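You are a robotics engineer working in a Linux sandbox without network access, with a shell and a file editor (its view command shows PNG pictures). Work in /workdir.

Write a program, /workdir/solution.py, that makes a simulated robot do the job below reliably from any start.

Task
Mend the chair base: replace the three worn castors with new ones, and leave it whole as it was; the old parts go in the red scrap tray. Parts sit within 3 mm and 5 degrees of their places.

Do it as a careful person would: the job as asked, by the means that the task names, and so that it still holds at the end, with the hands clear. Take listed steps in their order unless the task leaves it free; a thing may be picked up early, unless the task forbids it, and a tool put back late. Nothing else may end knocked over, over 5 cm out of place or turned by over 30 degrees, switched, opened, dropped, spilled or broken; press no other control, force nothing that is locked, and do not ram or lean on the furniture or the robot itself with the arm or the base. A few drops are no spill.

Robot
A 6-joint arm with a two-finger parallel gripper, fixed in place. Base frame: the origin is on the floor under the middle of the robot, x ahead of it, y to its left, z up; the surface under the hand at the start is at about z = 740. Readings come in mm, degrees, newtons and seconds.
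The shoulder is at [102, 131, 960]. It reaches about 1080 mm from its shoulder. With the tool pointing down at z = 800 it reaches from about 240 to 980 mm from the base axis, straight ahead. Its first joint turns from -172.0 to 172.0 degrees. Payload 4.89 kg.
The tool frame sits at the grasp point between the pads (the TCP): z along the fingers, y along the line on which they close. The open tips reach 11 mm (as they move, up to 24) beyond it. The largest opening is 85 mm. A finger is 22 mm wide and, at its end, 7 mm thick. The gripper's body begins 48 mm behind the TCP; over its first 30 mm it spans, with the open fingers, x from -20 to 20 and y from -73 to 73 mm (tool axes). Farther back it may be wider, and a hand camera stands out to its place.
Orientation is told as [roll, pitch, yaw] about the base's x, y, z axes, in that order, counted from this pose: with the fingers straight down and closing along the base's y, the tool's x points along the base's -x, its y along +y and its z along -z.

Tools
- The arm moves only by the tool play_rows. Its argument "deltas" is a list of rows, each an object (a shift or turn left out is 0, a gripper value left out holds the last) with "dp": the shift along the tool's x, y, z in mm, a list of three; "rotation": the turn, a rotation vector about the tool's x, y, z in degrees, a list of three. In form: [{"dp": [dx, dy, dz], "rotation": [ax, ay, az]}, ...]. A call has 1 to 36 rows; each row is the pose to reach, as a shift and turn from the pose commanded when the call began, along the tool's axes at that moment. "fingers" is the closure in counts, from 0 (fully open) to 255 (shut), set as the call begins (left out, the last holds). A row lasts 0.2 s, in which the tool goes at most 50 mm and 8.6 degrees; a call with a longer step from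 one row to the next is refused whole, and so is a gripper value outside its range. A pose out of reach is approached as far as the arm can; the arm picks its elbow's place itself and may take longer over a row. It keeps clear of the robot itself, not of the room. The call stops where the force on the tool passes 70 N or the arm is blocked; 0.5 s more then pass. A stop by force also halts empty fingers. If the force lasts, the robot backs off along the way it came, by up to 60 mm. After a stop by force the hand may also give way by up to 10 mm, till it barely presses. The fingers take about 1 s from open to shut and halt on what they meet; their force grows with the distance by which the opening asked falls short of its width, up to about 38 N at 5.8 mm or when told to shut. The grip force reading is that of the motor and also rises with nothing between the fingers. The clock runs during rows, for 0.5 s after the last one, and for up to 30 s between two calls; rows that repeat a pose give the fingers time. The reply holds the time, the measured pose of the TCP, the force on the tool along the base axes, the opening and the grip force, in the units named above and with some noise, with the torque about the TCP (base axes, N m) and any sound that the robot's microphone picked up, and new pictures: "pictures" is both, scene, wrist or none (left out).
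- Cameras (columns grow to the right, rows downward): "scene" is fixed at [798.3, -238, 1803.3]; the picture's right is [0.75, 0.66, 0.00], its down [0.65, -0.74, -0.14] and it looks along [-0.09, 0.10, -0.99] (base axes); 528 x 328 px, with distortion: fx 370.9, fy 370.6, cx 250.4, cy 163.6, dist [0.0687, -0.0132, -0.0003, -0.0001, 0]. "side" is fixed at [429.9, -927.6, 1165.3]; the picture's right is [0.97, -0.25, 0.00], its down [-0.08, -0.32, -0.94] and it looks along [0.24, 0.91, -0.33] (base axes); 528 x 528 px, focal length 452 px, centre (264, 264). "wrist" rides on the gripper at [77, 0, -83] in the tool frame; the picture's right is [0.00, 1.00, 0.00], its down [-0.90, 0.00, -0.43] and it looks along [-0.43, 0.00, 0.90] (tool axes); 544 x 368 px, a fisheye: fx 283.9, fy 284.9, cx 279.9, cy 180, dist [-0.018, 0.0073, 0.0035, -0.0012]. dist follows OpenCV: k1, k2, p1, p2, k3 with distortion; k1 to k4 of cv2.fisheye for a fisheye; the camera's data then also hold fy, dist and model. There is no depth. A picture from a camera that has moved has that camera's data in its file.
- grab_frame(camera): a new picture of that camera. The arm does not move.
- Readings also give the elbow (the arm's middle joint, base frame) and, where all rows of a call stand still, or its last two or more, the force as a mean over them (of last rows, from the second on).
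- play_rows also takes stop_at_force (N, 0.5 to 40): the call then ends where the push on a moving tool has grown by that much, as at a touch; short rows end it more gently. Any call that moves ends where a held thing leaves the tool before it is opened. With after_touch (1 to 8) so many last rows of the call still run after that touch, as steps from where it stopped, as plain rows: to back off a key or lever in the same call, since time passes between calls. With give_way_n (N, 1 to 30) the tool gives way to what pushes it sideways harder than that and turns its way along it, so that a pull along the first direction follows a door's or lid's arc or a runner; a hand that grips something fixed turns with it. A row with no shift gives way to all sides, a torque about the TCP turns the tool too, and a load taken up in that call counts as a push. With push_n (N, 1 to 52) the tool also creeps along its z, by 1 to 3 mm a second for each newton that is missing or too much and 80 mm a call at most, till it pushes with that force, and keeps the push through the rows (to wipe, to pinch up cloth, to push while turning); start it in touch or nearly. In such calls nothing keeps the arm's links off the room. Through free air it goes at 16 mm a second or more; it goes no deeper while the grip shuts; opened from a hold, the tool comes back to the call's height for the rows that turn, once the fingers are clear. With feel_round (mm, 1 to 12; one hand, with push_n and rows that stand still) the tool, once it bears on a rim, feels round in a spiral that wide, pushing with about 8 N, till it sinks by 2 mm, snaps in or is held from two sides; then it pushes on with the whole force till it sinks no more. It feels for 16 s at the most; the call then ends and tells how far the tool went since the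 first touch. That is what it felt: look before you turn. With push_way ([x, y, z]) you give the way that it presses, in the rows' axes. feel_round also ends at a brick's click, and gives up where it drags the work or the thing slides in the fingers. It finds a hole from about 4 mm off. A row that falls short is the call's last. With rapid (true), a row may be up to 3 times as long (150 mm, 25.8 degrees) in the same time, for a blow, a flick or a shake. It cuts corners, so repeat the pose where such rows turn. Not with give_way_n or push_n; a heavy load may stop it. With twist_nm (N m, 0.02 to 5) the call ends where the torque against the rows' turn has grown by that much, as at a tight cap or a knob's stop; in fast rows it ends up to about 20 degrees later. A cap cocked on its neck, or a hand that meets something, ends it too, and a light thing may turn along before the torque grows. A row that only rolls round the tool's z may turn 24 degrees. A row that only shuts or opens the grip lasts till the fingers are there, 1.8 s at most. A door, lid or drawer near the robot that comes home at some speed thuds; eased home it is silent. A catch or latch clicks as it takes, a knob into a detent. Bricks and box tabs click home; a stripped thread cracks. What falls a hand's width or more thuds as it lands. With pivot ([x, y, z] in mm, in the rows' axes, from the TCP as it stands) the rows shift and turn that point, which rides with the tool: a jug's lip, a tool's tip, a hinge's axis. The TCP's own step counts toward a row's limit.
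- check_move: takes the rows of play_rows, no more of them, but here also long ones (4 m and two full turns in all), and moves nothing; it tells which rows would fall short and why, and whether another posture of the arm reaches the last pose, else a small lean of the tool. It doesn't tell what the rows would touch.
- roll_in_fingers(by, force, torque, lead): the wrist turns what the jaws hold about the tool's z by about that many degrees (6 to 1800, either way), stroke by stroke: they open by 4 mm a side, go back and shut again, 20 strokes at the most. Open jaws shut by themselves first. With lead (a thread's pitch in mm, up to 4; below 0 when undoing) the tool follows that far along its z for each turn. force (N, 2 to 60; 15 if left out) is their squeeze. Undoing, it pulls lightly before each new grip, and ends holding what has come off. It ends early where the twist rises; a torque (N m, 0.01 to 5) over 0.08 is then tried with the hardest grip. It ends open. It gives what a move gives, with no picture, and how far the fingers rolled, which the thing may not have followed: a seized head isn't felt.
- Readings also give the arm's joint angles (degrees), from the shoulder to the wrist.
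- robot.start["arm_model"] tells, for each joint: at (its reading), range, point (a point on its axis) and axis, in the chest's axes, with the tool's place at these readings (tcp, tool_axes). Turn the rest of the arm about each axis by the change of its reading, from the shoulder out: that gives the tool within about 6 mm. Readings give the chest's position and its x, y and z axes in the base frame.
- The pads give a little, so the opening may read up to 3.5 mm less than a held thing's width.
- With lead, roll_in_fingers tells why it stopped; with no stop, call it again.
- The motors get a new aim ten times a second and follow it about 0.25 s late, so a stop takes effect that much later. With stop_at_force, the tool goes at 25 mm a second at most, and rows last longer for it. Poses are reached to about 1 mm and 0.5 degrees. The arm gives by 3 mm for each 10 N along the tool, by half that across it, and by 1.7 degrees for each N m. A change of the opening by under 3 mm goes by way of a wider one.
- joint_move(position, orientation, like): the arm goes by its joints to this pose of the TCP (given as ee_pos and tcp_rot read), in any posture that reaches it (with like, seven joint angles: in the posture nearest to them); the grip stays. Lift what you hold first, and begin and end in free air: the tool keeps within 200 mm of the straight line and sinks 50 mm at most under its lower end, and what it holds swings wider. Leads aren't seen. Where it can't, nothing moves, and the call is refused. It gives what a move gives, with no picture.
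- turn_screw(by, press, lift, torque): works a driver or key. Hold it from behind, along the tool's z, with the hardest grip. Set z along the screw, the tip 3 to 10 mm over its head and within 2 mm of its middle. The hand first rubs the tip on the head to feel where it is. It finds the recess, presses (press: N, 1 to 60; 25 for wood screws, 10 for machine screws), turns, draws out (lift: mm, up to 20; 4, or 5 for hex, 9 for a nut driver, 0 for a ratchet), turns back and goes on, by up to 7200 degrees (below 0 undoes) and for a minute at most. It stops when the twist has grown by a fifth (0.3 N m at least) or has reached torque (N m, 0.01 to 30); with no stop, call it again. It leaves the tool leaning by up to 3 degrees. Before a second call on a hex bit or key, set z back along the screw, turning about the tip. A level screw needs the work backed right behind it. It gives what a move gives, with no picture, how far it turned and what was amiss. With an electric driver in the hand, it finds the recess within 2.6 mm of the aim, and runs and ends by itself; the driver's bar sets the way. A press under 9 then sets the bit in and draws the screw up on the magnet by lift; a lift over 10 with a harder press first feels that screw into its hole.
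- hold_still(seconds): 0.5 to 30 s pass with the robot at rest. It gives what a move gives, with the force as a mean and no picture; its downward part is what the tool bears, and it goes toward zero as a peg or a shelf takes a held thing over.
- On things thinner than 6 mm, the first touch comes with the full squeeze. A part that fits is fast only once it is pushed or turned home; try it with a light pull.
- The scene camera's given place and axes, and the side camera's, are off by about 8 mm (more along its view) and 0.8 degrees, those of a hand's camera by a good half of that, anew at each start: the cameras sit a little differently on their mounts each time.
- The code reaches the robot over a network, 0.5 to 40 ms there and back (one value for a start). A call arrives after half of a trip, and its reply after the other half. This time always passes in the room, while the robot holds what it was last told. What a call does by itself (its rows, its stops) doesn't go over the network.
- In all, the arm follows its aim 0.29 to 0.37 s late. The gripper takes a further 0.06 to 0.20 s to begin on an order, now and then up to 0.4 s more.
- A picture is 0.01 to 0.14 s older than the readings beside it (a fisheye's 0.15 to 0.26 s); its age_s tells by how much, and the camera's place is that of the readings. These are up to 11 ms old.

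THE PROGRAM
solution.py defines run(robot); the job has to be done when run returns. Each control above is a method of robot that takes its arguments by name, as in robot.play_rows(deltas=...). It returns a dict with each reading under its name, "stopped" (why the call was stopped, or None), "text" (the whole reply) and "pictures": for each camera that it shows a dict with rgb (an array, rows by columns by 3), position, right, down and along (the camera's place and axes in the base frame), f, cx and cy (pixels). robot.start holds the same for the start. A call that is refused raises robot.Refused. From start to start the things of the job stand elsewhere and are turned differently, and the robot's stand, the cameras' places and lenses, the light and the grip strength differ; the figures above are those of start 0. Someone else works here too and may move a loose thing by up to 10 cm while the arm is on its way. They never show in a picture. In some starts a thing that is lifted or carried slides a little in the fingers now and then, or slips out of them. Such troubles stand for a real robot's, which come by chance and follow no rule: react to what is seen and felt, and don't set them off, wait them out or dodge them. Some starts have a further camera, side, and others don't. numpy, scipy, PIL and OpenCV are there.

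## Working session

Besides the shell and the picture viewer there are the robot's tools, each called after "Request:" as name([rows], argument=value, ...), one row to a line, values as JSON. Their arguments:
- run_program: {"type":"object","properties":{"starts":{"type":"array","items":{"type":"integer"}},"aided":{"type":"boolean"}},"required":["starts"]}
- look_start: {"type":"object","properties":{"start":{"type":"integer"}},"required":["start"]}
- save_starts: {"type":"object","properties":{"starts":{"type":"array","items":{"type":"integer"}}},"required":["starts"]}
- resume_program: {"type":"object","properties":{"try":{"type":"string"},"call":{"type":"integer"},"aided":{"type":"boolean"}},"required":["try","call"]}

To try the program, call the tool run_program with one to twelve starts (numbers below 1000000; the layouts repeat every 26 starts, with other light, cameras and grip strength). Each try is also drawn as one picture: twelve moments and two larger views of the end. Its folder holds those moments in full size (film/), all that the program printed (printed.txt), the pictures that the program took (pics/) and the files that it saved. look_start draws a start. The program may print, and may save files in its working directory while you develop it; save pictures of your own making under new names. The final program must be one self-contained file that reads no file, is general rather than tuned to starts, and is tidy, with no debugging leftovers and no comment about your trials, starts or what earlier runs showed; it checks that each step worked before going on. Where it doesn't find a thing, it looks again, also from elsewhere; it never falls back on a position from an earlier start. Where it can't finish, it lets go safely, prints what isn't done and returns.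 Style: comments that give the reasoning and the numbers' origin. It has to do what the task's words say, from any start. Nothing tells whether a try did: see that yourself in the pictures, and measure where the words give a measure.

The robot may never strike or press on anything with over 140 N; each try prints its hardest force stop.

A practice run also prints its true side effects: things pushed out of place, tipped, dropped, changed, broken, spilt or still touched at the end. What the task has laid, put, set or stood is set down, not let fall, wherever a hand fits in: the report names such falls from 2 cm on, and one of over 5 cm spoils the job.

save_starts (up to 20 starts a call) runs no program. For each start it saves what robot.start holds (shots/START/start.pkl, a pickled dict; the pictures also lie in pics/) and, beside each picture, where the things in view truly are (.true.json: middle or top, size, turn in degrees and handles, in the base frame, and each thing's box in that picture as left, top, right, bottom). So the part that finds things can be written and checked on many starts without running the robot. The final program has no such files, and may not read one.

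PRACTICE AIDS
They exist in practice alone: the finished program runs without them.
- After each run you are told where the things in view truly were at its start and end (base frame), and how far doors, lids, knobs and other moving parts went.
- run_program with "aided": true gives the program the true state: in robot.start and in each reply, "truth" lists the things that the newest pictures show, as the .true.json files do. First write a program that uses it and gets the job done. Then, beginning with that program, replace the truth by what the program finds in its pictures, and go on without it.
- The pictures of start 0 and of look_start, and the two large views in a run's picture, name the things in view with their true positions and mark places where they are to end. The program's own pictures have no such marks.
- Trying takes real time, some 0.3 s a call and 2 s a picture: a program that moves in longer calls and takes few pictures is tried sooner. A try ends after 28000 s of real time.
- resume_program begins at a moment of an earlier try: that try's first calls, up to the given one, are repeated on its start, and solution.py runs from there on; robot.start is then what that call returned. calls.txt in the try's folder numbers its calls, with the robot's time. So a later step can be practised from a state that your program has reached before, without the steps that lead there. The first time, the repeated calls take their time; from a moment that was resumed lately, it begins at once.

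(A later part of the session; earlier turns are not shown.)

```bash
cd /workdir && wc -l src/* && cat src/s6_plan*
```

```text
   143 src/s0_head.py
   134 src/s1_parts.py
   234 src/s2_view.py
   244 src/s3_arm.py
   368 src/s4_find.py
   390 src/s5_scene.py
   392 src/s6_plan.py
   292 src/s7_job.py
  2197 total


# ---------------------------------------------------------------- planning

Grip = collections.namedtuple('Grip', 'tool width cost back angle', defaults=(0, 0))    # tool: in the castor's frame
Plan = collections.namedtuple('Plan', 'cost risk grip opening way_out target way_in')    # risk: the grasp's cost
Drag = collections.namedtuple('Drag', 'tool opening pull')
STAND_OFF = 60.0        # the hand comes in, and leaves, along its own axis over this length
HOVER = 50.0            # a carried castor pauses this far short of its place
LET_GO = 8              # the fingers open by this much to leave a castor
SURE = 0.9              # grips that cost less than this hold a castor steadily enough to fit it
AWKWARD = 1.8           # rather than by a grasp that costs more, a castor is first dragged into the open
# Ways to lay a castor down: axes, height, and a cost that grows as the stem points less downwards.
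LYING = ([(lying(tilt, 0), height, cost) for (tilt, height), cost in zip(RESTS.items(), (0, 0.3, 1, 1.5))]
         + [(lying(0, 0, lean), CASTOR_WIDTH / 2, 0.6) for lean in (90, -90)])


@functools.lru_cache(maxsize=None)
def grips():
    """Ways to hold a castor. Across the wheels' faces is best, across the hood's two lips next.

    Across the treads or on the stem it may swivel, but those grips let the hand into tight corners.
    """
    pinches = [(Y, 0 * Z, 46, 10, (0, 7, 14, 21), 0.0), (X, -3 * Z, 60, 10, (0, 6, 11), 0.55)]
    rims = np.concatenate([s.corners for s in DRUM])
    for angle in range(0, 180, 15):
        across = turn(angle * Y) @ X
        low, high = (rims @ across).min(), (rims @ across).max()
        pinches += [(across, across * (low + high) / 2 + y * Y, 2 * round((high - low) / 2), 15, (0, 10), 1.0)
                    for y in (-19, 0, 19)]
        pinches += [(heading(angle), STEM_TIP + 10 * Z, 11, 15, (5, 16), 1.2)]
    found = []
    for closing, middle, width, step, backs, cost in pinches:
        first = unit(np.cross(closing, Y if abs(closing[1]) < 0.9 else X))
        for angle, side, back in itertools.product(range(0, 360, step), (1, -1), backs):
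            along = turn(angle * closing) @ first
            tool = pose(middle - back * along, np.column_stack([np.cross(side * closing, along), side * closing, along]))
            # The pads, 22 mm wide and reaching 17 mm beyond the TCP, must cover part of a wheel.
            if abs(middle[1] + (14 - back) * along[1] * (middle[1] * along[1] < 0)) < 20:
                found.append(Grip(tool, width, cost + 0.3 * (back / 14) ** 2, back, angle))
    gaps = [clearance(carried(g.tool[None], hand_balls(g.width + 8)), CASTOR_BULK)[0] for g in found]
    return [grip for grip, gap in zip(found, gaps) if gap > 1.5]


def tightness(gap):
    """The cost of passing this close; parts are placed to about 1 mm, so under 2 mm is ruled out."""
    return np.where(gap > 2, 1.5 * np.exp(-(np.maximum(gap, 2) - 2) / 2.5), np.inf)


def hides_stem(grip, camera):
    """The cost of a grip in which the hand camera cannot see the stem, and so misjudges a swivel."""
    eye = (grip.tool @ camera)[:3, 3]
    return 0.5 * np.isfinite(first_hit(BLACK_PARTS, eye, unit(STEM_TIP + 6 * Z - eye)[None])[0])


def fits_after(poses, grip_of, ways):
    """For castors resting in the tray (in its frame): whether the second can be brought in after the first.

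    Seen from above, one that lies there is a 55 x 46 mm block, 59 mm high, with a stem that reaches
    55 mm from the axle. It is given 3 mm all round, on a map of 3 mm cells.
    """
    columns, rows = np.arange(-144, 145, 3), np.arange(-69, 70, 3)
    cells = box(columns, rows, [0])
    taken, swept = np.zeros((2, len(poses), len(cells)), np.float32)
    for k, (T, grip, way) in enumerate(zip(poses, grip_of, ways)):
        local = (cells - T[:3, 3]) @ turn(bearing(T[:3, 0]) * Z)
        taken[k] = ((abs(local[:, :2] - (2, 0)) < (30.5, 26)).all(1) | (abs(local[:, :2] - (40, 0)) < (18, 12)).all(1))
        hand = apply(T @ grip.tool, hand_balls(grip.width + LET_GO)[:, :3])
        both = np.concatenate([hand, apply(T, CASTOR_SKIN)])
        points = np.concatenate([both + far * way for far in (0, 15, 30, 45)] + [hand - 15 * (T @ grip.tool)[:3, 2]])
        points = points[(points[:, 2] < TRAY_FLOOR + 61) & (abs(points[:, :2]) < TRAY[:2]).all(1)]
        column, row = np.round((points[:, :2] - cells[0, :2]) / 3).astype(int).T
        swept[k, column * len(rows) + row] = 1
    return taken @ swept.T == 0


class Planner:
    """Chooses how to take a castor and where to bring it. Targets are castor poses with costs.

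    For the castor in the hand, grip is the one by which it is held, and only the landing is left to choose.
    """

    def __init__(self, scene, castor, grip=None):
        self.scene, self.castor = scene, castor
        self.obstacles = scene.obstacles(castor)
        self.grip = grip
        self.grasps = None if grip is None else [(grip.cost, grip, None)]

    def least(self, tools, moves):
        """The least gap of the hand over the moves, each a width, a rise and a way back along its axis."""
        gaps = np.full(len(tools), FAR)
        for width, rise, back in moves:
            ok = np.flatnonzero(gaps > 1)
            if len(ok):
                poses = pose(rise * Z) @ tools[ok] @ pose(-back * Z)
                gaps[ok] = np.minimum(gaps[ok], self.scene.arm.room(poses, width, self.obstacles, self.scene.table))
        return gaps

    def off_table(self, tools, width):
        """Which of the poses point downwards and keep the hand off the table: a quick first test."""
        ok = np.flatnonzero(tools[:, 2, 2] < -0.29)
        return ok[lowest(tools[ok], hand_balls(width)) > self.scene.table + 3]

    def coming_in(self, tools, width, opening):
        return self.least(tools, [(opening, 0, back) for back in np.linspace(0, STAND_OFF, 6)] + [(width, 0, 0)])

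    def castor_gaps(self, poses, but_floor=False, more=()):
        """The castor's gap at each pose. The tray's floor is no obstacle to what is to rest on it."""
        floor = self.scene.table + TRAY_FLOOR + 1 if but_floor else 0
        solids = [s for s in self.obstacles if s.high[2] > floor]
        return clearance(carried(poses, balls(CASTOR_SKIN, 0)), [*solids, *more])

    def sliding_gaps(self, poses):
        """The same for a castor moved along the ground. The tray counts whole, or its thin walls would be missed."""
        tray = [] if self.scene.in_tray(self.castor.place) else self.scene.tray.solids()
        return self.castor_gaps(poses, True, tray)

    def free_grasps(self):
        """The grips that the hand can get to, each with its cost and the opening to come in with."""
        if self.grasps is None:
            self.grasps = []
            for width in {grip.width for grip in grips()}:
                family = [grip for grip in grips() if grip.width == width]
                tools = self.castor.pose @ np.array([grip.tool for grip in family])
                costs = np.tile(self.scene.strain(tools) + [grip.cost for grip in family], (2, 1))
                # A wide opening forgives more, a narrow one needs less room.
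                for row, more, penalty in ((0, 9, 0.2), (1, 20, 0)):
                    ok = np.isfinite(costs[0])
                    costs[row, ~ok] = np.inf
                    costs[row, ok] += penalty + tightness(self.coming_in(tools[ok], width, width + more))
                self.grasps += [(cost.min(), grip, width + (9, 20)[cost.argmin()])
                                for cost, grip in zip(costs.T, family) if np.isfinite(cost.min())]
        return self.grasps

    def way_out(self, tool, grip):
        """Stations on which the held castor comes free: up, back, or first sideways from under a leg."""
        if self.grip is not None:
            return [self.scene.arm.aim]
        if self.scene.seat_of(self.castor) is not None:
            # The stem begins inside its socket, so only the hand's room counts.
            free = self.least(tool[None], [(grip.width, rise, 0) for rise in (15, 30, 45)])[0] > 2
            return [shifted(tool, 45 * Z)] if free else None
        lifted = shifted(tool, 3 * Z)
        ways = [[shifted(tool, 50 * Z)]] + [[lifted, shifted(lifted, 55 * unit(rise * Z - tool[:3, 2]))] for rise in (1, 0)]
        ways += [[lifted, shifted(lifted, far * heading(a)), shifted(lifted, far * heading(a) + 50 * Z)]
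                 for far in (15, 30, 55) for a in range(0, 360, 30)]
        best = (1.0, None)
        for way in ways:
            path = self.scene.arm.kinematics.path([tool] + way, gap=6)
            gaps = self.sliding_gaps(path @ inverse(grip.tool))
            # It may begin in touch with something, but has to come away from it.
            gone = np.linalg.norm(path[:, :3, 3] - tool[:3, 3], axis=1)
            spare = (gaps - np.minimum(gaps[0] - 4 + 0.15 * gone, 0)).min()
            if spare > best[0]:
                spare = min(spare, self.least(path, [(grip.width, 0, 0)]).min() - 0.5)
                best = max(best, (spare, way), key=lambda pair: pair[0])
            if best[0] > 3.5:
                break
        return best[1]

    def setting_down(self, poses, grip):
        """For each target: the least gap in bringing the castor there and leaving, and the way it comes from.

        It comes straight down, or else along the hand's own axis, which gets it under a leg.
        """
        tools = poses @ grip.tool
        gaps = self.coming_in(tools, grip.width, grip.width + LET_GO)
        ways = np.tile(Z, (len(poses), 1))
        ok = np.flatnonzero(gaps > 2)
        if len(ok):
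            down = self.least(tools[ok], [(grip.width, rise, 0) for rise in (15, 30, 45, 60)])
            slant = np.full(len(ok), FAR)
            for far in (20, 40, 60):
                down = np.minimum(down, 2 + self.castor_gaps(pose((far + 10) * Z) @ poses[ok]))
                slant = np.minimum(slant, self.castor_gaps(tools[ok] @ pose(-far * Z) @ inverse(grip.tool), True))
            # A stem has to go in upright.
            slanted = (slant > down) & (down < np.minimum(gaps[ok], 6)) & (poses[ok, 2, 2] < 0.99)
            gaps[ok] = np.minimum(gaps[ok], np.where(slanted, slant, down))
            ways[ok[slanted]] = -tools[ok[slanted], :3, 2]
        return gaps, ways

    def landing(self, grip, targets, limit=np.inf):
        """The cost, pose and way in of the best target that this grip can bring a castor to."""
        poses, costs = targets
        tools = poses @ grip.tool
        ok = self.off_table(tools, grip.width + LET_GO)
        best = (limit, None, None)
        if len(ok) == 0:
            return best
        poses, tools = poses[ok], tools[ok]
        costs = costs[ok] + self.scene.strain(tools) + 0.02 * self.scene.effort(tools)
        order = np.argsort(costs)
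        for first in range(0, min(len(order), 400), 25):
            some = order[first:first + 25]
            some = some[costs[some] < best[0] - 0.1]
            if len(some) == 0:
                break
            gaps, ways = self.setting_down(poses[some], grip)
            total = costs[some] + tightness(gaps)
            if total.min() < best[0]:
                best = (total.min(), poses[some[total.argmin()]], ways[total.argmin()])
        return best

    def plan(self, targets, extra=lambda grip: 0.0):
        """The cheapest grasp from which the castor gets to one of the targets; None if there is none."""
        options = [(cost + extra(grip), grip, opening) for cost, grip, opening in self.free_grasps()]
        best = Plan(np.inf, *[None] * 6)
        for count, (cost, grip, opening) in enumerate(sorted(options, key=lambda option: option[0])):
            # The longer the search has gone on, the more a further option has to promise.
            if cost + targets[1].min(initial=np.inf) >= best.cost - 0.01 * count:
                break
            more, target, way_in = self.landing(grip, targets, best.cost - cost)
            way_out = None if target is None else self.way_out(self.castor.pose @ grip.tool, grip)
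            if way_out and self.scene.route(way_out[-1], shifted(target, HOVER * way_in) @ grip.tool, grip.width,
                                            inverse(grip.tool), self.castor):
                best = Plan(cost + more, cost - extra(grip), grip, opening, way_out, target, way_in)
        return best if best.grip else None

    def free_seats(self):
        taken = [self.scene.seat_of(c) for c in self.scene.castors if c is not self.castor]
        seats = [seat for seat in self.scene.seats if not any(seat is other for other in taken)]
        return np.array(seats).reshape(-1, 4, 4), np.zeros(len(seats))

    def resting(self, places, costs, yaws, rests, gap):
        """Targets: the castor at rest on each place in each attitude, where nothing is within gap of it."""
        turned = np.array([pose(height * Z, turn(yaw * Z) @ axes) for axes, height, _ in rests for yaw in yaws])
        poses = (np.array([pose(p) for p in places]).reshape(-1, 1, 4, 4) @ turned).reshape(-1, 4, 4)
        costs = np.add.outer(costs, np.repeat([cost for *_, cost in rests], len(yaws))).ravel()
        gaps = self.castor_gaps(poses, True) - gap
        return poses[gaps > 0], costs[gaps > 0] + 0.5 * np.exp(-gaps[gaps > 0] / 4)

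    def tray_places(self, rests, raised=0):
        tray = self.scene.tray
        places = box(np.arange(-102, 103, 8.5), np.arange(-32, 33, 8), [TRAY_FLOOR + raised])
        return self.resting(apply(tray.pose, places), np.zeros(len(places)),
                            bearing(tray.pose[:3, 0]) + np.arange(0, 360, 22.5), rests, 2.5)

    def packed(self, to_come):
        """Places on the tray's floor, stem down. Those that leave most choice to the castors to come cost least."""
        tray = self.scene.tray
        poses, costs = self.tray_places(LYING[:1])
        # How easily the hand gets to each place is judged with a few grips across the faces.
        samples = [Grip(pose(axes=turn(angle * Y) @ turn(side * Z) @ Arm.DOWN) @ pose(-21 * Z), 46, 0)
                   for angle in (40, 20, 0, 70) for side in (0, 180)]
        ease, easiest, ways = np.zeros(len(poses)), np.zeros(len(poses), int), np.zeros((len(poses), 3))
        for k, grip in enumerate(samples):
            cost = costs + self.scene.strain(poses @ grip.tool)
            todo = np.flatnonzero(np.exp(-cost) > 2 * ease + 0.01)
            if len(todo):
                gaps, way = self.setting_down(poses[todo], grip)
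                new = np.exp(-cost[todo] - tightness(gaps))
                better, todo = new > ease[todo], todo[new > ease[todo]]
                ease[todo], easiest[todo], ways[todo] = new[better], k, way[better]
        ok = ease > 0
        if to_come == 0 or not ok.any():
            return poses[ok], costs[ok]
        # then[i, j] weighs place j once i is taken; the sum over all sequels measures the choice left.
        then = ease[ok].astype(np.float32) * fits_after(
            inverse(tray.pose) @ poses[ok], [samples[k] for k in easiest[ok]], ways[ok] @ tray.pose[:3, :3])
        choice = then.sum(1) + 1e-3
        if to_come > 1:
            choice = 1e-3 * choice + ((then @ then.T) * then).sum(1)
        return poses[ok], costs[ok] - 0.5 * np.log(choice / choice.max())

    def table_places(self):
        """Open places on the table, within easy reach, from which a castor can be taken anew."""
        places = self.scene.bare
        gaps = np.min([s.distance(places + height * Z) for s in self.obstacles for height in (20, 80, 140)], axis=0)
        reach = np.linalg.norm(places[:, :2], axis=1)
        costs = (np.maximum(95 - gaps, 0) / 30 + np.maximum(abs(reach - 620) - 130, 0) / 100
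                 + np.linalg.norm(places - self.castor.place, axis=1) / 600)
        chosen = []
        for k in np.argsort(costs):
            if len(chosen) < 12 and all(np.linalg.norm(places[k] - places[other]) > 60 for other in chosen):
                chosen.append(k)
        rests = LYING
        if self.grip is not None:
            # Failing all else, it is let down just as it hangs in the upright hand.
            axes = Arm.DOWN @ self.grip.tool[:3, :3].T
            rests = rests + [(axes, -(CASTOR_SKIN @ axes[2]).min(), 5)]
        return self.resting(places[chosen], costs[chosen], np.arange(0, 360, 30), rests, 10)

    def stopovers(self):
        """Places on the table for a new castor, with the cost of getting it from there into a socket.

        That is judged with every other grip of one depth; where none of them does, it takes a further stopover.
        """
        poses, costs = self.table_places()
        onward, seats = np.full(len(poses), 3.0), self.free_seats()
        for grip in [g for g in grips() if g.cost < SURE and g.back in (6, 7) and g.angle % 20 == 0]:
            cost = grip.cost + hides_stem(grip, self.scene.arm.camera) + self.landing(grip, seats, 3)[0]
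            tools = poses @ grip.tool
            ok = self.off_table(tools, grip.width + 20)
            if cost < 3 and len(ok):
                total = cost + self.scene.strain(tools[ok])
                ok, total = ok[total < onward[ok] - 0.1], total[total < onward[ok] - 0.1]
                total += tightness(self.least(tools[ok], [(grip.width + 20, 0, 0), (grip.width + 20, 0, STAND_OFF)]))
                onward[ok] = np.minimum(onward[ok], total)
        return poses, costs + onward

    def openness(self, poses):
        """How well the hand gets at a castor in each pose: by the free grips, and by the room above it."""
        above = np.stack([balls(poses[:, :3, 3] + height * Z, 35) for height in (45, 85, 125)], 1)
        total = np.full(len(poses), 0.01)
        lifts = np.min([self.castor_gaps(pose(rise * Z) @ poses) for rise in (20, 40)], axis=0) > 0
        for grip in [g for g in grips() if g.back in (6, 14, 16) and g.angle % 30 == 0]:
            ok = self.off_table(poses @ grip.tool, grip.width + 12)
            if len(ok):
                tools = poses[ok] @ grip.tool
                gaps = self.least(tools, [(grip.width + 12, 0, 0), (grip.width + 12, 0, STAND_OFF)])
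                total[ok] += np.exp(-2.5 * grip.cost - self.scene.strain(tools) - tightness(gaps - 2)) * (0.3 + lifts[ok])
        return np.log(total) + clearance(above, self.obstacles) / 12

    def nips(self, tools):
        """The poses centred on what lies between their pads, each with an opening, a cost and the hand's gap.

        The cost is for pads that would close on a slope, or on two spots that are not opposite.
        """
        castor, rows = self.castor, np.arange(len(tools))
        x, y, z, _ = np.moveaxis(carried(np.linalg.inv(tools) @ castor.pose, balls(CASTOR_SKIN, 0)), -1, 0)
        # The middle of a pad, and all that a finger passes on its way in.
        on, by = (abs(x) < 8) & (z < 15) & (z > -12), (abs(x) < 14) & (z < 26)
        a, b = np.where(on, y, -99).argmax(1), np.where(on, y, 99).argmin(1)
        high, low = np.where(by, y, -99).max(1), np.where(by, y, 99).min(1)
        width, slope = y[rows, a] - y[rows, b], np.maximum(high - y[rows, a], y[rows, b] - low)
        skew = np.hypot(x[rows, a] - x[rows, b], z[rows, a] - z[rows, b]) / np.maximum(width, 1)
        tools = tools.copy()
        tools[:, :3, 3] += tools[:, :3, 1] * (high + low)[:, None] / 2
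        openings = 4 * np.ceil((high - low + 6) / 4)
        costs = np.where(on.any(1) & (width > 9) & (openings < OPEN), (slope / 3) ** 2 + skew, np.inf)
        costs[costs < 3] += self.scene.strain(tools)[costs < 3]
        gaps = np.full(len(tools), -FAR)
        for opening in np.unique(openings[costs < 4]):
            some = (costs < 4) & (openings == opening)
            past = clearance(carried(inverse(castor.pose) @ tools[some], hand_balls(opening)), CASTOR_BULK)
            gaps[some] = np.minimum(self.coming_in(tools[some], max(opening - 16, 8), opening), 2 * past + 1)
        return tools, openings, costs, gaps

    def pinches(self):
        """Ways to nip the castor anyhow, good enough to drag it: 200 random ones, each improved by trial."""
        def merits(found):
            return 0.5 * np.minimum(found[3], 5) - found[2]

        roll, lean, side, back = self.scene.chance.uniform(0, (360, 1, 360, 14), (8000, 4)).T
        tools = np.tile(np.eye(4), (len(roll), 1, 1))
        tools[:, :3, :3] = Rotation.from_euler('zyz', np.c_[roll, 180 - 72 * lean ** 0.5, side], True).as_matrix()
        tools[:, :3, 3] = apply(self.castor.pose, self.scene.chance.choice(CASTOR_SKIN, len(tools)))
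        tools[:, :3, 3] -= back[:, None] * tools[:, :3, 2]
        found = self.nips(tools)
        found = [values[np.argsort(-merits(found))[:200]] for values in found]
        for spread in np.linspace(4, 1, 30):
            steps = self.scene.chance.normal(0, spread, (len(found[0]), 6)) * (1, 1, 1, 2, 2, 2)
            tried = self.nips(np.array([nudged(T, step) for T, step in zip(found[0], steps)]))
            better = merits(tried) > merits(found)
            for values, new in zip(found, tried):
                values[better] = new[better]
        return [values[found[3] > 2] for values in found[:3]]

    def drag(self, stuck):
        """The pinch and straight pull that get the castor furthest into the open; None if nothing helps.

        For a castor that is stuck any gain is worth it, else it has to outweigh the pinch's own cost.
        """
        castor, scene = self.castor, self.scene
        tools, openings, costs = self.pinches()
        touching = self.sliding_gaps(castor.pose[None])[0] - 2
        # It stays 50 mm from the table's rim, or as far as it is now.
        rim = max(scene.top.distance(castor.place) + 1, -50)
        options = []
        for angle in range(0, 360, 15):
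            gaps = np.full(len(tools), FAR)
            for far in range(8, 129, 8):
                move = pose(far * heading(angle))
                after = move @ castor.pose
                for opening in np.unique(openings[gaps > 2]):
                    some = (gaps > 2) & (openings == opening)
                    gaps[some] = np.minimum(gaps[some], self.least(move @ tools[some], [(opening, 0, 0)]))
                if ((gaps <= 2).all() or self.sliding_gaps(after[None])[0] < min(touching + 0.05 * far, 0)
                        or scene.top.distance(after[:3, 3]) > rim):
                    break
                total = costs + tightness(gaps) + far / 100
                options.append((total.min(), total.argmin(), move))
        if not options:
            return None
        costs, chosen, moves = map(np.array, zip(*options))
        gains = self.openness(moves @ castor.pose) - self.openness(castor.pose[None])
        for k in np.argsort(costs - gains)[:40]:
            tool, opening = tools[chosen[k]], openings[chosen[k]]
            if (gains[k] > (0.2 if stuck else 1 + costs[k]) and self.coming_in(moves[[k]] @ tool, opening, opening)[0] > 2
                    and scene.route(scene.arm.aim, tool @ pose(-STAND_OFF * Z), opening)):
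                return Drag(tool, opening, moves[k, :3, 3])
        return None
```

```bash
cd /workdir && cat src/s7_job*
```

```text
# ---------------------------------------------------------------- the job

class Job:
    """Takes one castor after the other to where it belongs, and looks again after anything unexpected."""

    def __init__(self, robot):
        self.arm = Arm(robot)
        self.scene = Scene(self.arm)
        self.grip = None        # the grip last taken, as it was planned
        self.refits = 0
        self.dead_ends = []     # places from which no way was found to move a castor
        self.stale = True       # whether things may lie otherwise than they were last seen

    @property
    def holding(self):
        """The grip on the castor in the hand, as last measured; None for an empty hand."""
        return None if self.arm.held is None else self.grip._replace(tool=inverse(self.arm.held))

    def tool_for(self, T):
        return T @ inverse(self.arm.held)

    # ------------------------------------------------------------ moves

    def grasp(self, castor, tool, opening, views, width, within):
        """Closes the hand on a castor, and makes sure that the fingers stop at about the width."""
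        arm, scene = self.arm, self.scene
        spot = apply(inverse(castor.pose), tool[:3, 3])
        arm.fingers(opening)
        scene.travel(tool @ pose(-STAND_OFF * Z))
        if views:
            scene.confirm(castor, views)
        # The hand keeps its planned axes, for which its room was checked.
        tool = pose(apply(castor.pose, spot), tool[:3, :3])
        outside = tool @ pose(-STAND_OFF * Z)
        try:
            arm.go([outside, tool], speed=25, guard=5)
            arm.settle(tool)
            arm.fingers(0)
            if abs(arm.width - width) > within:
                raise Trouble(f'the fingers closed to {arm.width:.0f} mm, not to {width:.0f} mm')
        except Trouble:
            scene.mishaps.append(tool)
            arm.fingers(opening)
            arm.follow([outside], speed=25, guard=10)
            raise
        return tool

    def take(self, castor, plan, views):
        """Grasps a castor and brings it clear of its socket or of whatever lies round it."""
        arm, scene, grip = self.arm, self.scene, plan.grip
        planned = castor.pose @ grip.tool
        # The faces are flat; round the treads, the width changes with the hood's ends.
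        tool = self.grasp(castor, planned, plan.opening, views, grip.width, 4 if grip.cost < SURE else 6)
        seated = scene.seat_of(castor) is not None
        scene.castors.remove(castor)
        scene.taken, self.grip = castor, grip
        # The pads have centred it and turned it square to themselves.
        arm.held, arm.held_width = inverse(grip.tool), arm.width
        # A stem leaves its socket at about 10 N, and the fingers hold 35 N.
        if not arm.follow([T @ inverse(planned) @ arm.aim for T in plan.way_out], speed=25, guard=28 if seated else 10):
            scene.mishaps.append(tool)
            arm.follow([tool], speed=25, guard=10)
            self.let_go()
            raise Trouble('a castor did not come free')

    def drag(self, castor, drag, views):
        """Nips a castor that no good grip gets at, and pulls it along the table into the open."""
        arm = self.arm
        # Any width from the stem's up will do.
        self.grasp(castor, drag.tool, drag.opening, views, 46, 39)
        start = arm.pose[:3, 3]
        # A castor slides at under 1 N, and 1 mm of lift takes off what the closing fingers pressed on it.
        if not arm.follow([shifted(arm.aim, Z), shifted(arm.aim, Z + drag.pull)], speed=20, guard=8):
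            self.scene.mishaps.append(drag.tool)
        castor.pose = shifted(castor.pose, (arm.pose[:3, 3] - start) * (1, 1, 0))
        arm.fingers(drag.opening)
        arm.follow([arm.aim @ pose(-STAND_OFF * Z)], speed=25, guard=8)

    def let_go(self, lies_at=None):
        """Opens a little and backs away along the hand's axis."""
        arm, castor = self.arm, self.scene.taken
        castor.pose = arm.pose @ arm.held if lies_at is None else lies_at
        self.scene.castors.append(castor)
        arm.held = None
        arm.fingers(self.grip.width + LET_GO)
        arm.follow([arm.aim @ pose(-STAND_OFF * Z)], speed=25, guard=8)

    def deliver(self, target, way_in):
        """Brings the held castor to its target. One that has slid too far for that stays in the hand."""
        arm, scene = self.arm, self.scene
        hover, to_tray = shifted(target, HOVER * way_in), scene.in_tray(target[:3, 3])
        if to_tray:
            scene.travel(*(self.tool_for(shifted(hover, far * way_in)) for far in (50, 25, 0)))
            scene.confirm_tray()
        scene.travel(self.tool_for(hover))
        scene.measure_held()
        gaps, ways = Planner(scene, scene.taken).setting_down(target[None], self.holding)
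        if gaps[0] < 1 or np.isinf(scene.strain(self.tool_for(target)[None])[0]):
            return
        hover = shifted(target, HOVER * ways[0])
        scene.travel(self.tool_for(hover))
        if scene.seat_of(Body(target, NEW_SHAPE)) is not None:
            self.insert(target)
        else:
            self.set_down(target, ways[0])
            if to_tray:
                scene.measure(scene.taken)

    def set_down(self, target, way_in):
        """Lowers the castor until it touches, and leaves it there."""
        arm, scene = self.arm, self.scene
        hover = arm.aim
        touched = not (arm.follow([self.tool_for(shifted(target, 6 * way_in / way_in[2]))], speed=25, guard=4)
                       and arm.follow([self.tool_for(shifted(target, way_in)), self.tool_for(shifted(target, -10 * Z))],
                                      speed=8, guard=2.5))
        raised = apply(target, CASTOR_SKIN)[:, 2].min() > scene.table + TRAY_FLOOR + 5
        if (arm.pose @ arm.held)[2, 3] > target[2, 3] + 12 or not (touched or raised):
            scene.mishaps.append(self.tool_for(target))
            arm.follow([hover], speed=25, guard=10)
            raise Trouble('a castor did not meet the ground where it should')
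        self.let_go()

    def insert(self, seat):
        """Pushes the stem home. A castor that does not take is lifted out again and stays in the hand."""
        arm = self.arm
        hover, above = arm.aim, self.tool_for(shifted(seat, (STEM_DEPTH + 6) * Z))
        arm.sounds.clear()
        if arm.follow([above], speed=25, guard=6):
            arm.settle(above)
            # The aim lies 5 mm beyond the seat, for the arm's give under the 14 N.
            arm.follow([shifted(arm.aim, -(STEM_DEPTH + 11) * Z)], speed=8, guard=14)
            if 'snap' not in arm.sounds:
                arm.feel_in(16)
            if 'snap' in arm.sounds and self.stays():
                return self.let_go(seat)
        self.scene.mishaps.append(self.tool_for(seat))
        # Each failure makes this grip less trusted, until the castor is laid down and taken anew.
        self.grip = self.grip._replace(cost=self.grip.cost + 0.45)
        arm.go([shifted(arm.aim, (hover[2, 3] - arm.aim[2, 3]) * Z)], speed=25, guard=38)

    def stays(self):
        """A light pull of 3 N, a third of what draws a stem out, in steps that add 3 N at most."""
        arm = self.arm
        height = arm.pose[2, 3]
        while arm.force[2] > -3 and arm.pose[2, 3] < height + 4:
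            arm.play([shifted(arm.aim, max(0.5, 0.15 * arm.force[2]) * Z)] * 2)
        return arm.force[2] <= -3

    # ------------------------------------------------------------ choices

    def plan_worn(self, castor, to_come):
        """Onto the tray's floor if there is room, else as low over it as can be, else aside to be taken anew."""
        planner = Planner(self.scene, castor, self.holding)
        # A grip that may swivel is only for a castor which lies so that no other gets at it.
        unsure = np.inf if self.scene.seat_of(castor) is not None else 0 if self.holding else 3
        for targets in [lambda: planner.packed(to_come), lambda: planner.tray_places(LYING),
                        *(functools.partial(planner.tray_places, LYING[:2], raised) for raised in (14, 28, 42)),
                        planner.table_places]:
            plan = planner.plan(targets(), lambda grip: (
                0.6 * hides_stem(grip, self.arm.camera) if grip.cost < SURE else unsure))
            if plan:
                return plan
        return None

    def plan_new(self, castor):
        """Straight into a socket if that goes well, else by way of an open place on the table."""
        planner = Planner(self.scene, castor, self.holding)
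        plans = [planner.plan(planner.free_seats(), lambda grip: (
            hides_stem(grip, self.arm.camera) if grip.cost < SURE else np.inf))]
        if plans[0] is None or plans[0].cost > 1.8:
            plans.append(planner.plan(planner.stopovers(), lambda grip: 0.6))
        return min(filter(None, plans), key=lambda plan: plan.cost, default=None)

    def most_urgent(self, loose):
        """The new castor to take next: one that is stuck, that filled sockets would fence in, or that is easy."""
        def cost(castor):
            plan = self.plan_new(castor)
            if plan is None:
                return -np.inf
            now, later = Planner(self.scene, castor), Planner(self.scene, castor)
            later.obstacles += [s for seat in later.free_seats()[0] for s in placed(CASTOR_BULK, seat)]
            now, later = (min([cost for cost, *_ in planner.free_grasps()], default=5) for planner in (now, later))
            return plan.cost - 5 * (later - now)

        return min(loose, key=cost) if len(loose) > 1 else loose[0]

    def choose(self, castors):
        """The one to move next: the worn first, then the loose new ones, then any that sits askew."""
        scene = self.scene
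        worn = [c for c in castors if c.worn and not scene.in_tray(c.place)]
        loose = [c for c in castors if not c.worn and scene.seat_of(c) is None]
        askew = [c for c in castors if not c.worn and c not in loose and not scene.sits_well(c)]
        if worn:
            return min(worn, key=lambda c: np.linalg.norm(c.place - scene.tray.place))
        if loose and sum(scene.seat_of(c) is not None for c in scene.castors) < len(scene.seats):
            return self.most_urgent(loose)
        if askew and self.refits < 2:
            self.refits += 1
            return askew[0]
        return None

    def untried(self, most):
        """The castors for which no way was found on at most so many occasions."""
        return [c for c in self.scene.castors if sum(np.linalg.norm(c.place - p) < 15 for p in self.dead_ends) <= most]

    def step(self):
        """Moves one castor; False if there is none left to move."""
        scene = self.scene
        if self.holding:
            castor = scene.taken
            castor.pose = self.arm.pose @ self.arm.held
        else:
            # One that is stuck waits until the others are out of its way, and then gets three more tries.
            castor = self.choose(self.untried(0)) or self.choose(self.untried(3))
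            if castor is None:
                return False
        views = [] if self.holding or scene.seat_of(castor) is not None else scene.measure(castor)
        to_come = sum(c.worn and c is not castor and not scene.in_tray(c.place) for c in scene.castors)
        plan = self.plan_worn(castor, to_come) if castor.worn else self.plan_new(castor)
        if views and (plan is None or plan.risk > AWKWARD) and (drag := Planner(scene, castor).drag(plan is None)):
            self.drag(castor, drag, views)
        elif plan:
            if not self.holding:
                self.take(castor, plan, views)
            self.deliver(plan.target, plan.way_in)
        else:
            self.dead_ends.append(castor.place)
            raise Trouble('no way was found to move a castor')
        return True

    def work(self):
        """Goes on until a fresh look finds nothing left to do, or too much has gone wrong."""
        fresh, troubles = False, 0
        for _ in range(60):
            try:
                if self.stale:
                    self.scene.take_stock()
                    fresh, self.stale = True, False
                if self.step():
                    fresh = False
                elif fresh:
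                    return
                else:
                    self.stale = True
            except Trouble as trouble:
                print(f'Looking again: {trouble}.')
                self.stale, troubles = True, troubles + 1
                if troubles > 14:
                    return

    def put_aside(self):
        """Empties the hand over an open place on the table, or failing that just where it is."""
        arm, scene = self.arm, self.scene
        scene.taken.pose = arm.pose @ arm.held
        planner = Planner(scene, scene.taken, self.holding)
        plan = planner.plan(planner.table_places())
        with contextlib.suppress(Trouble):
            if plan:
                scene.travel(self.tool_for(shifted(plan.target, HOVER * Z)))
        with contextlib.suppress(Trouble):
            arm.follow([shifted(arm.aim, (scene.table - arm.aim[2, 3]) * Z)], speed=20, guard=3)
        if self.holding:
            self.let_go()

    def finish(self):
        """Leaves the hand empty and clear, and tells what is not done."""
        arm, scene = self.arm, self.scene
        try:
            if self.holding:
                self.put_aside()
            if arm.aim[2, 3] < scene.table + 200:
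                scene.travel(*(shifted(arm.aim, rise * Z) for rise in (200, 120, 60)))
        except Trouble as trouble:
            print(f'The hand may not be clear: {trouble}.')
        fitted_count = sum(not c.worn and scene.sits_well(c) for c in scene.castors)
        scrapped = sum(c.worn and scene.in_tray(c.place) for c in scene.castors) if scene.tray else 0
        if fitted_count < 5:
            print(f'Not done: {5 - fitted_count} of the five sockets lack a sound castor that sits well.')
        if scrapped < 3:
            print(f'Not done: {3 - scrapped} of the three worn castors are not in the scrap tray.')
        if fitted_count == 5 and scrapped == 3:
            print('Done: the base has five sound castors, and the three worn ones lie in the scrap tray.')


def run(robot):
    job = Job(robot)
    try:
        job.work()
    finally:
        job.finish()
```

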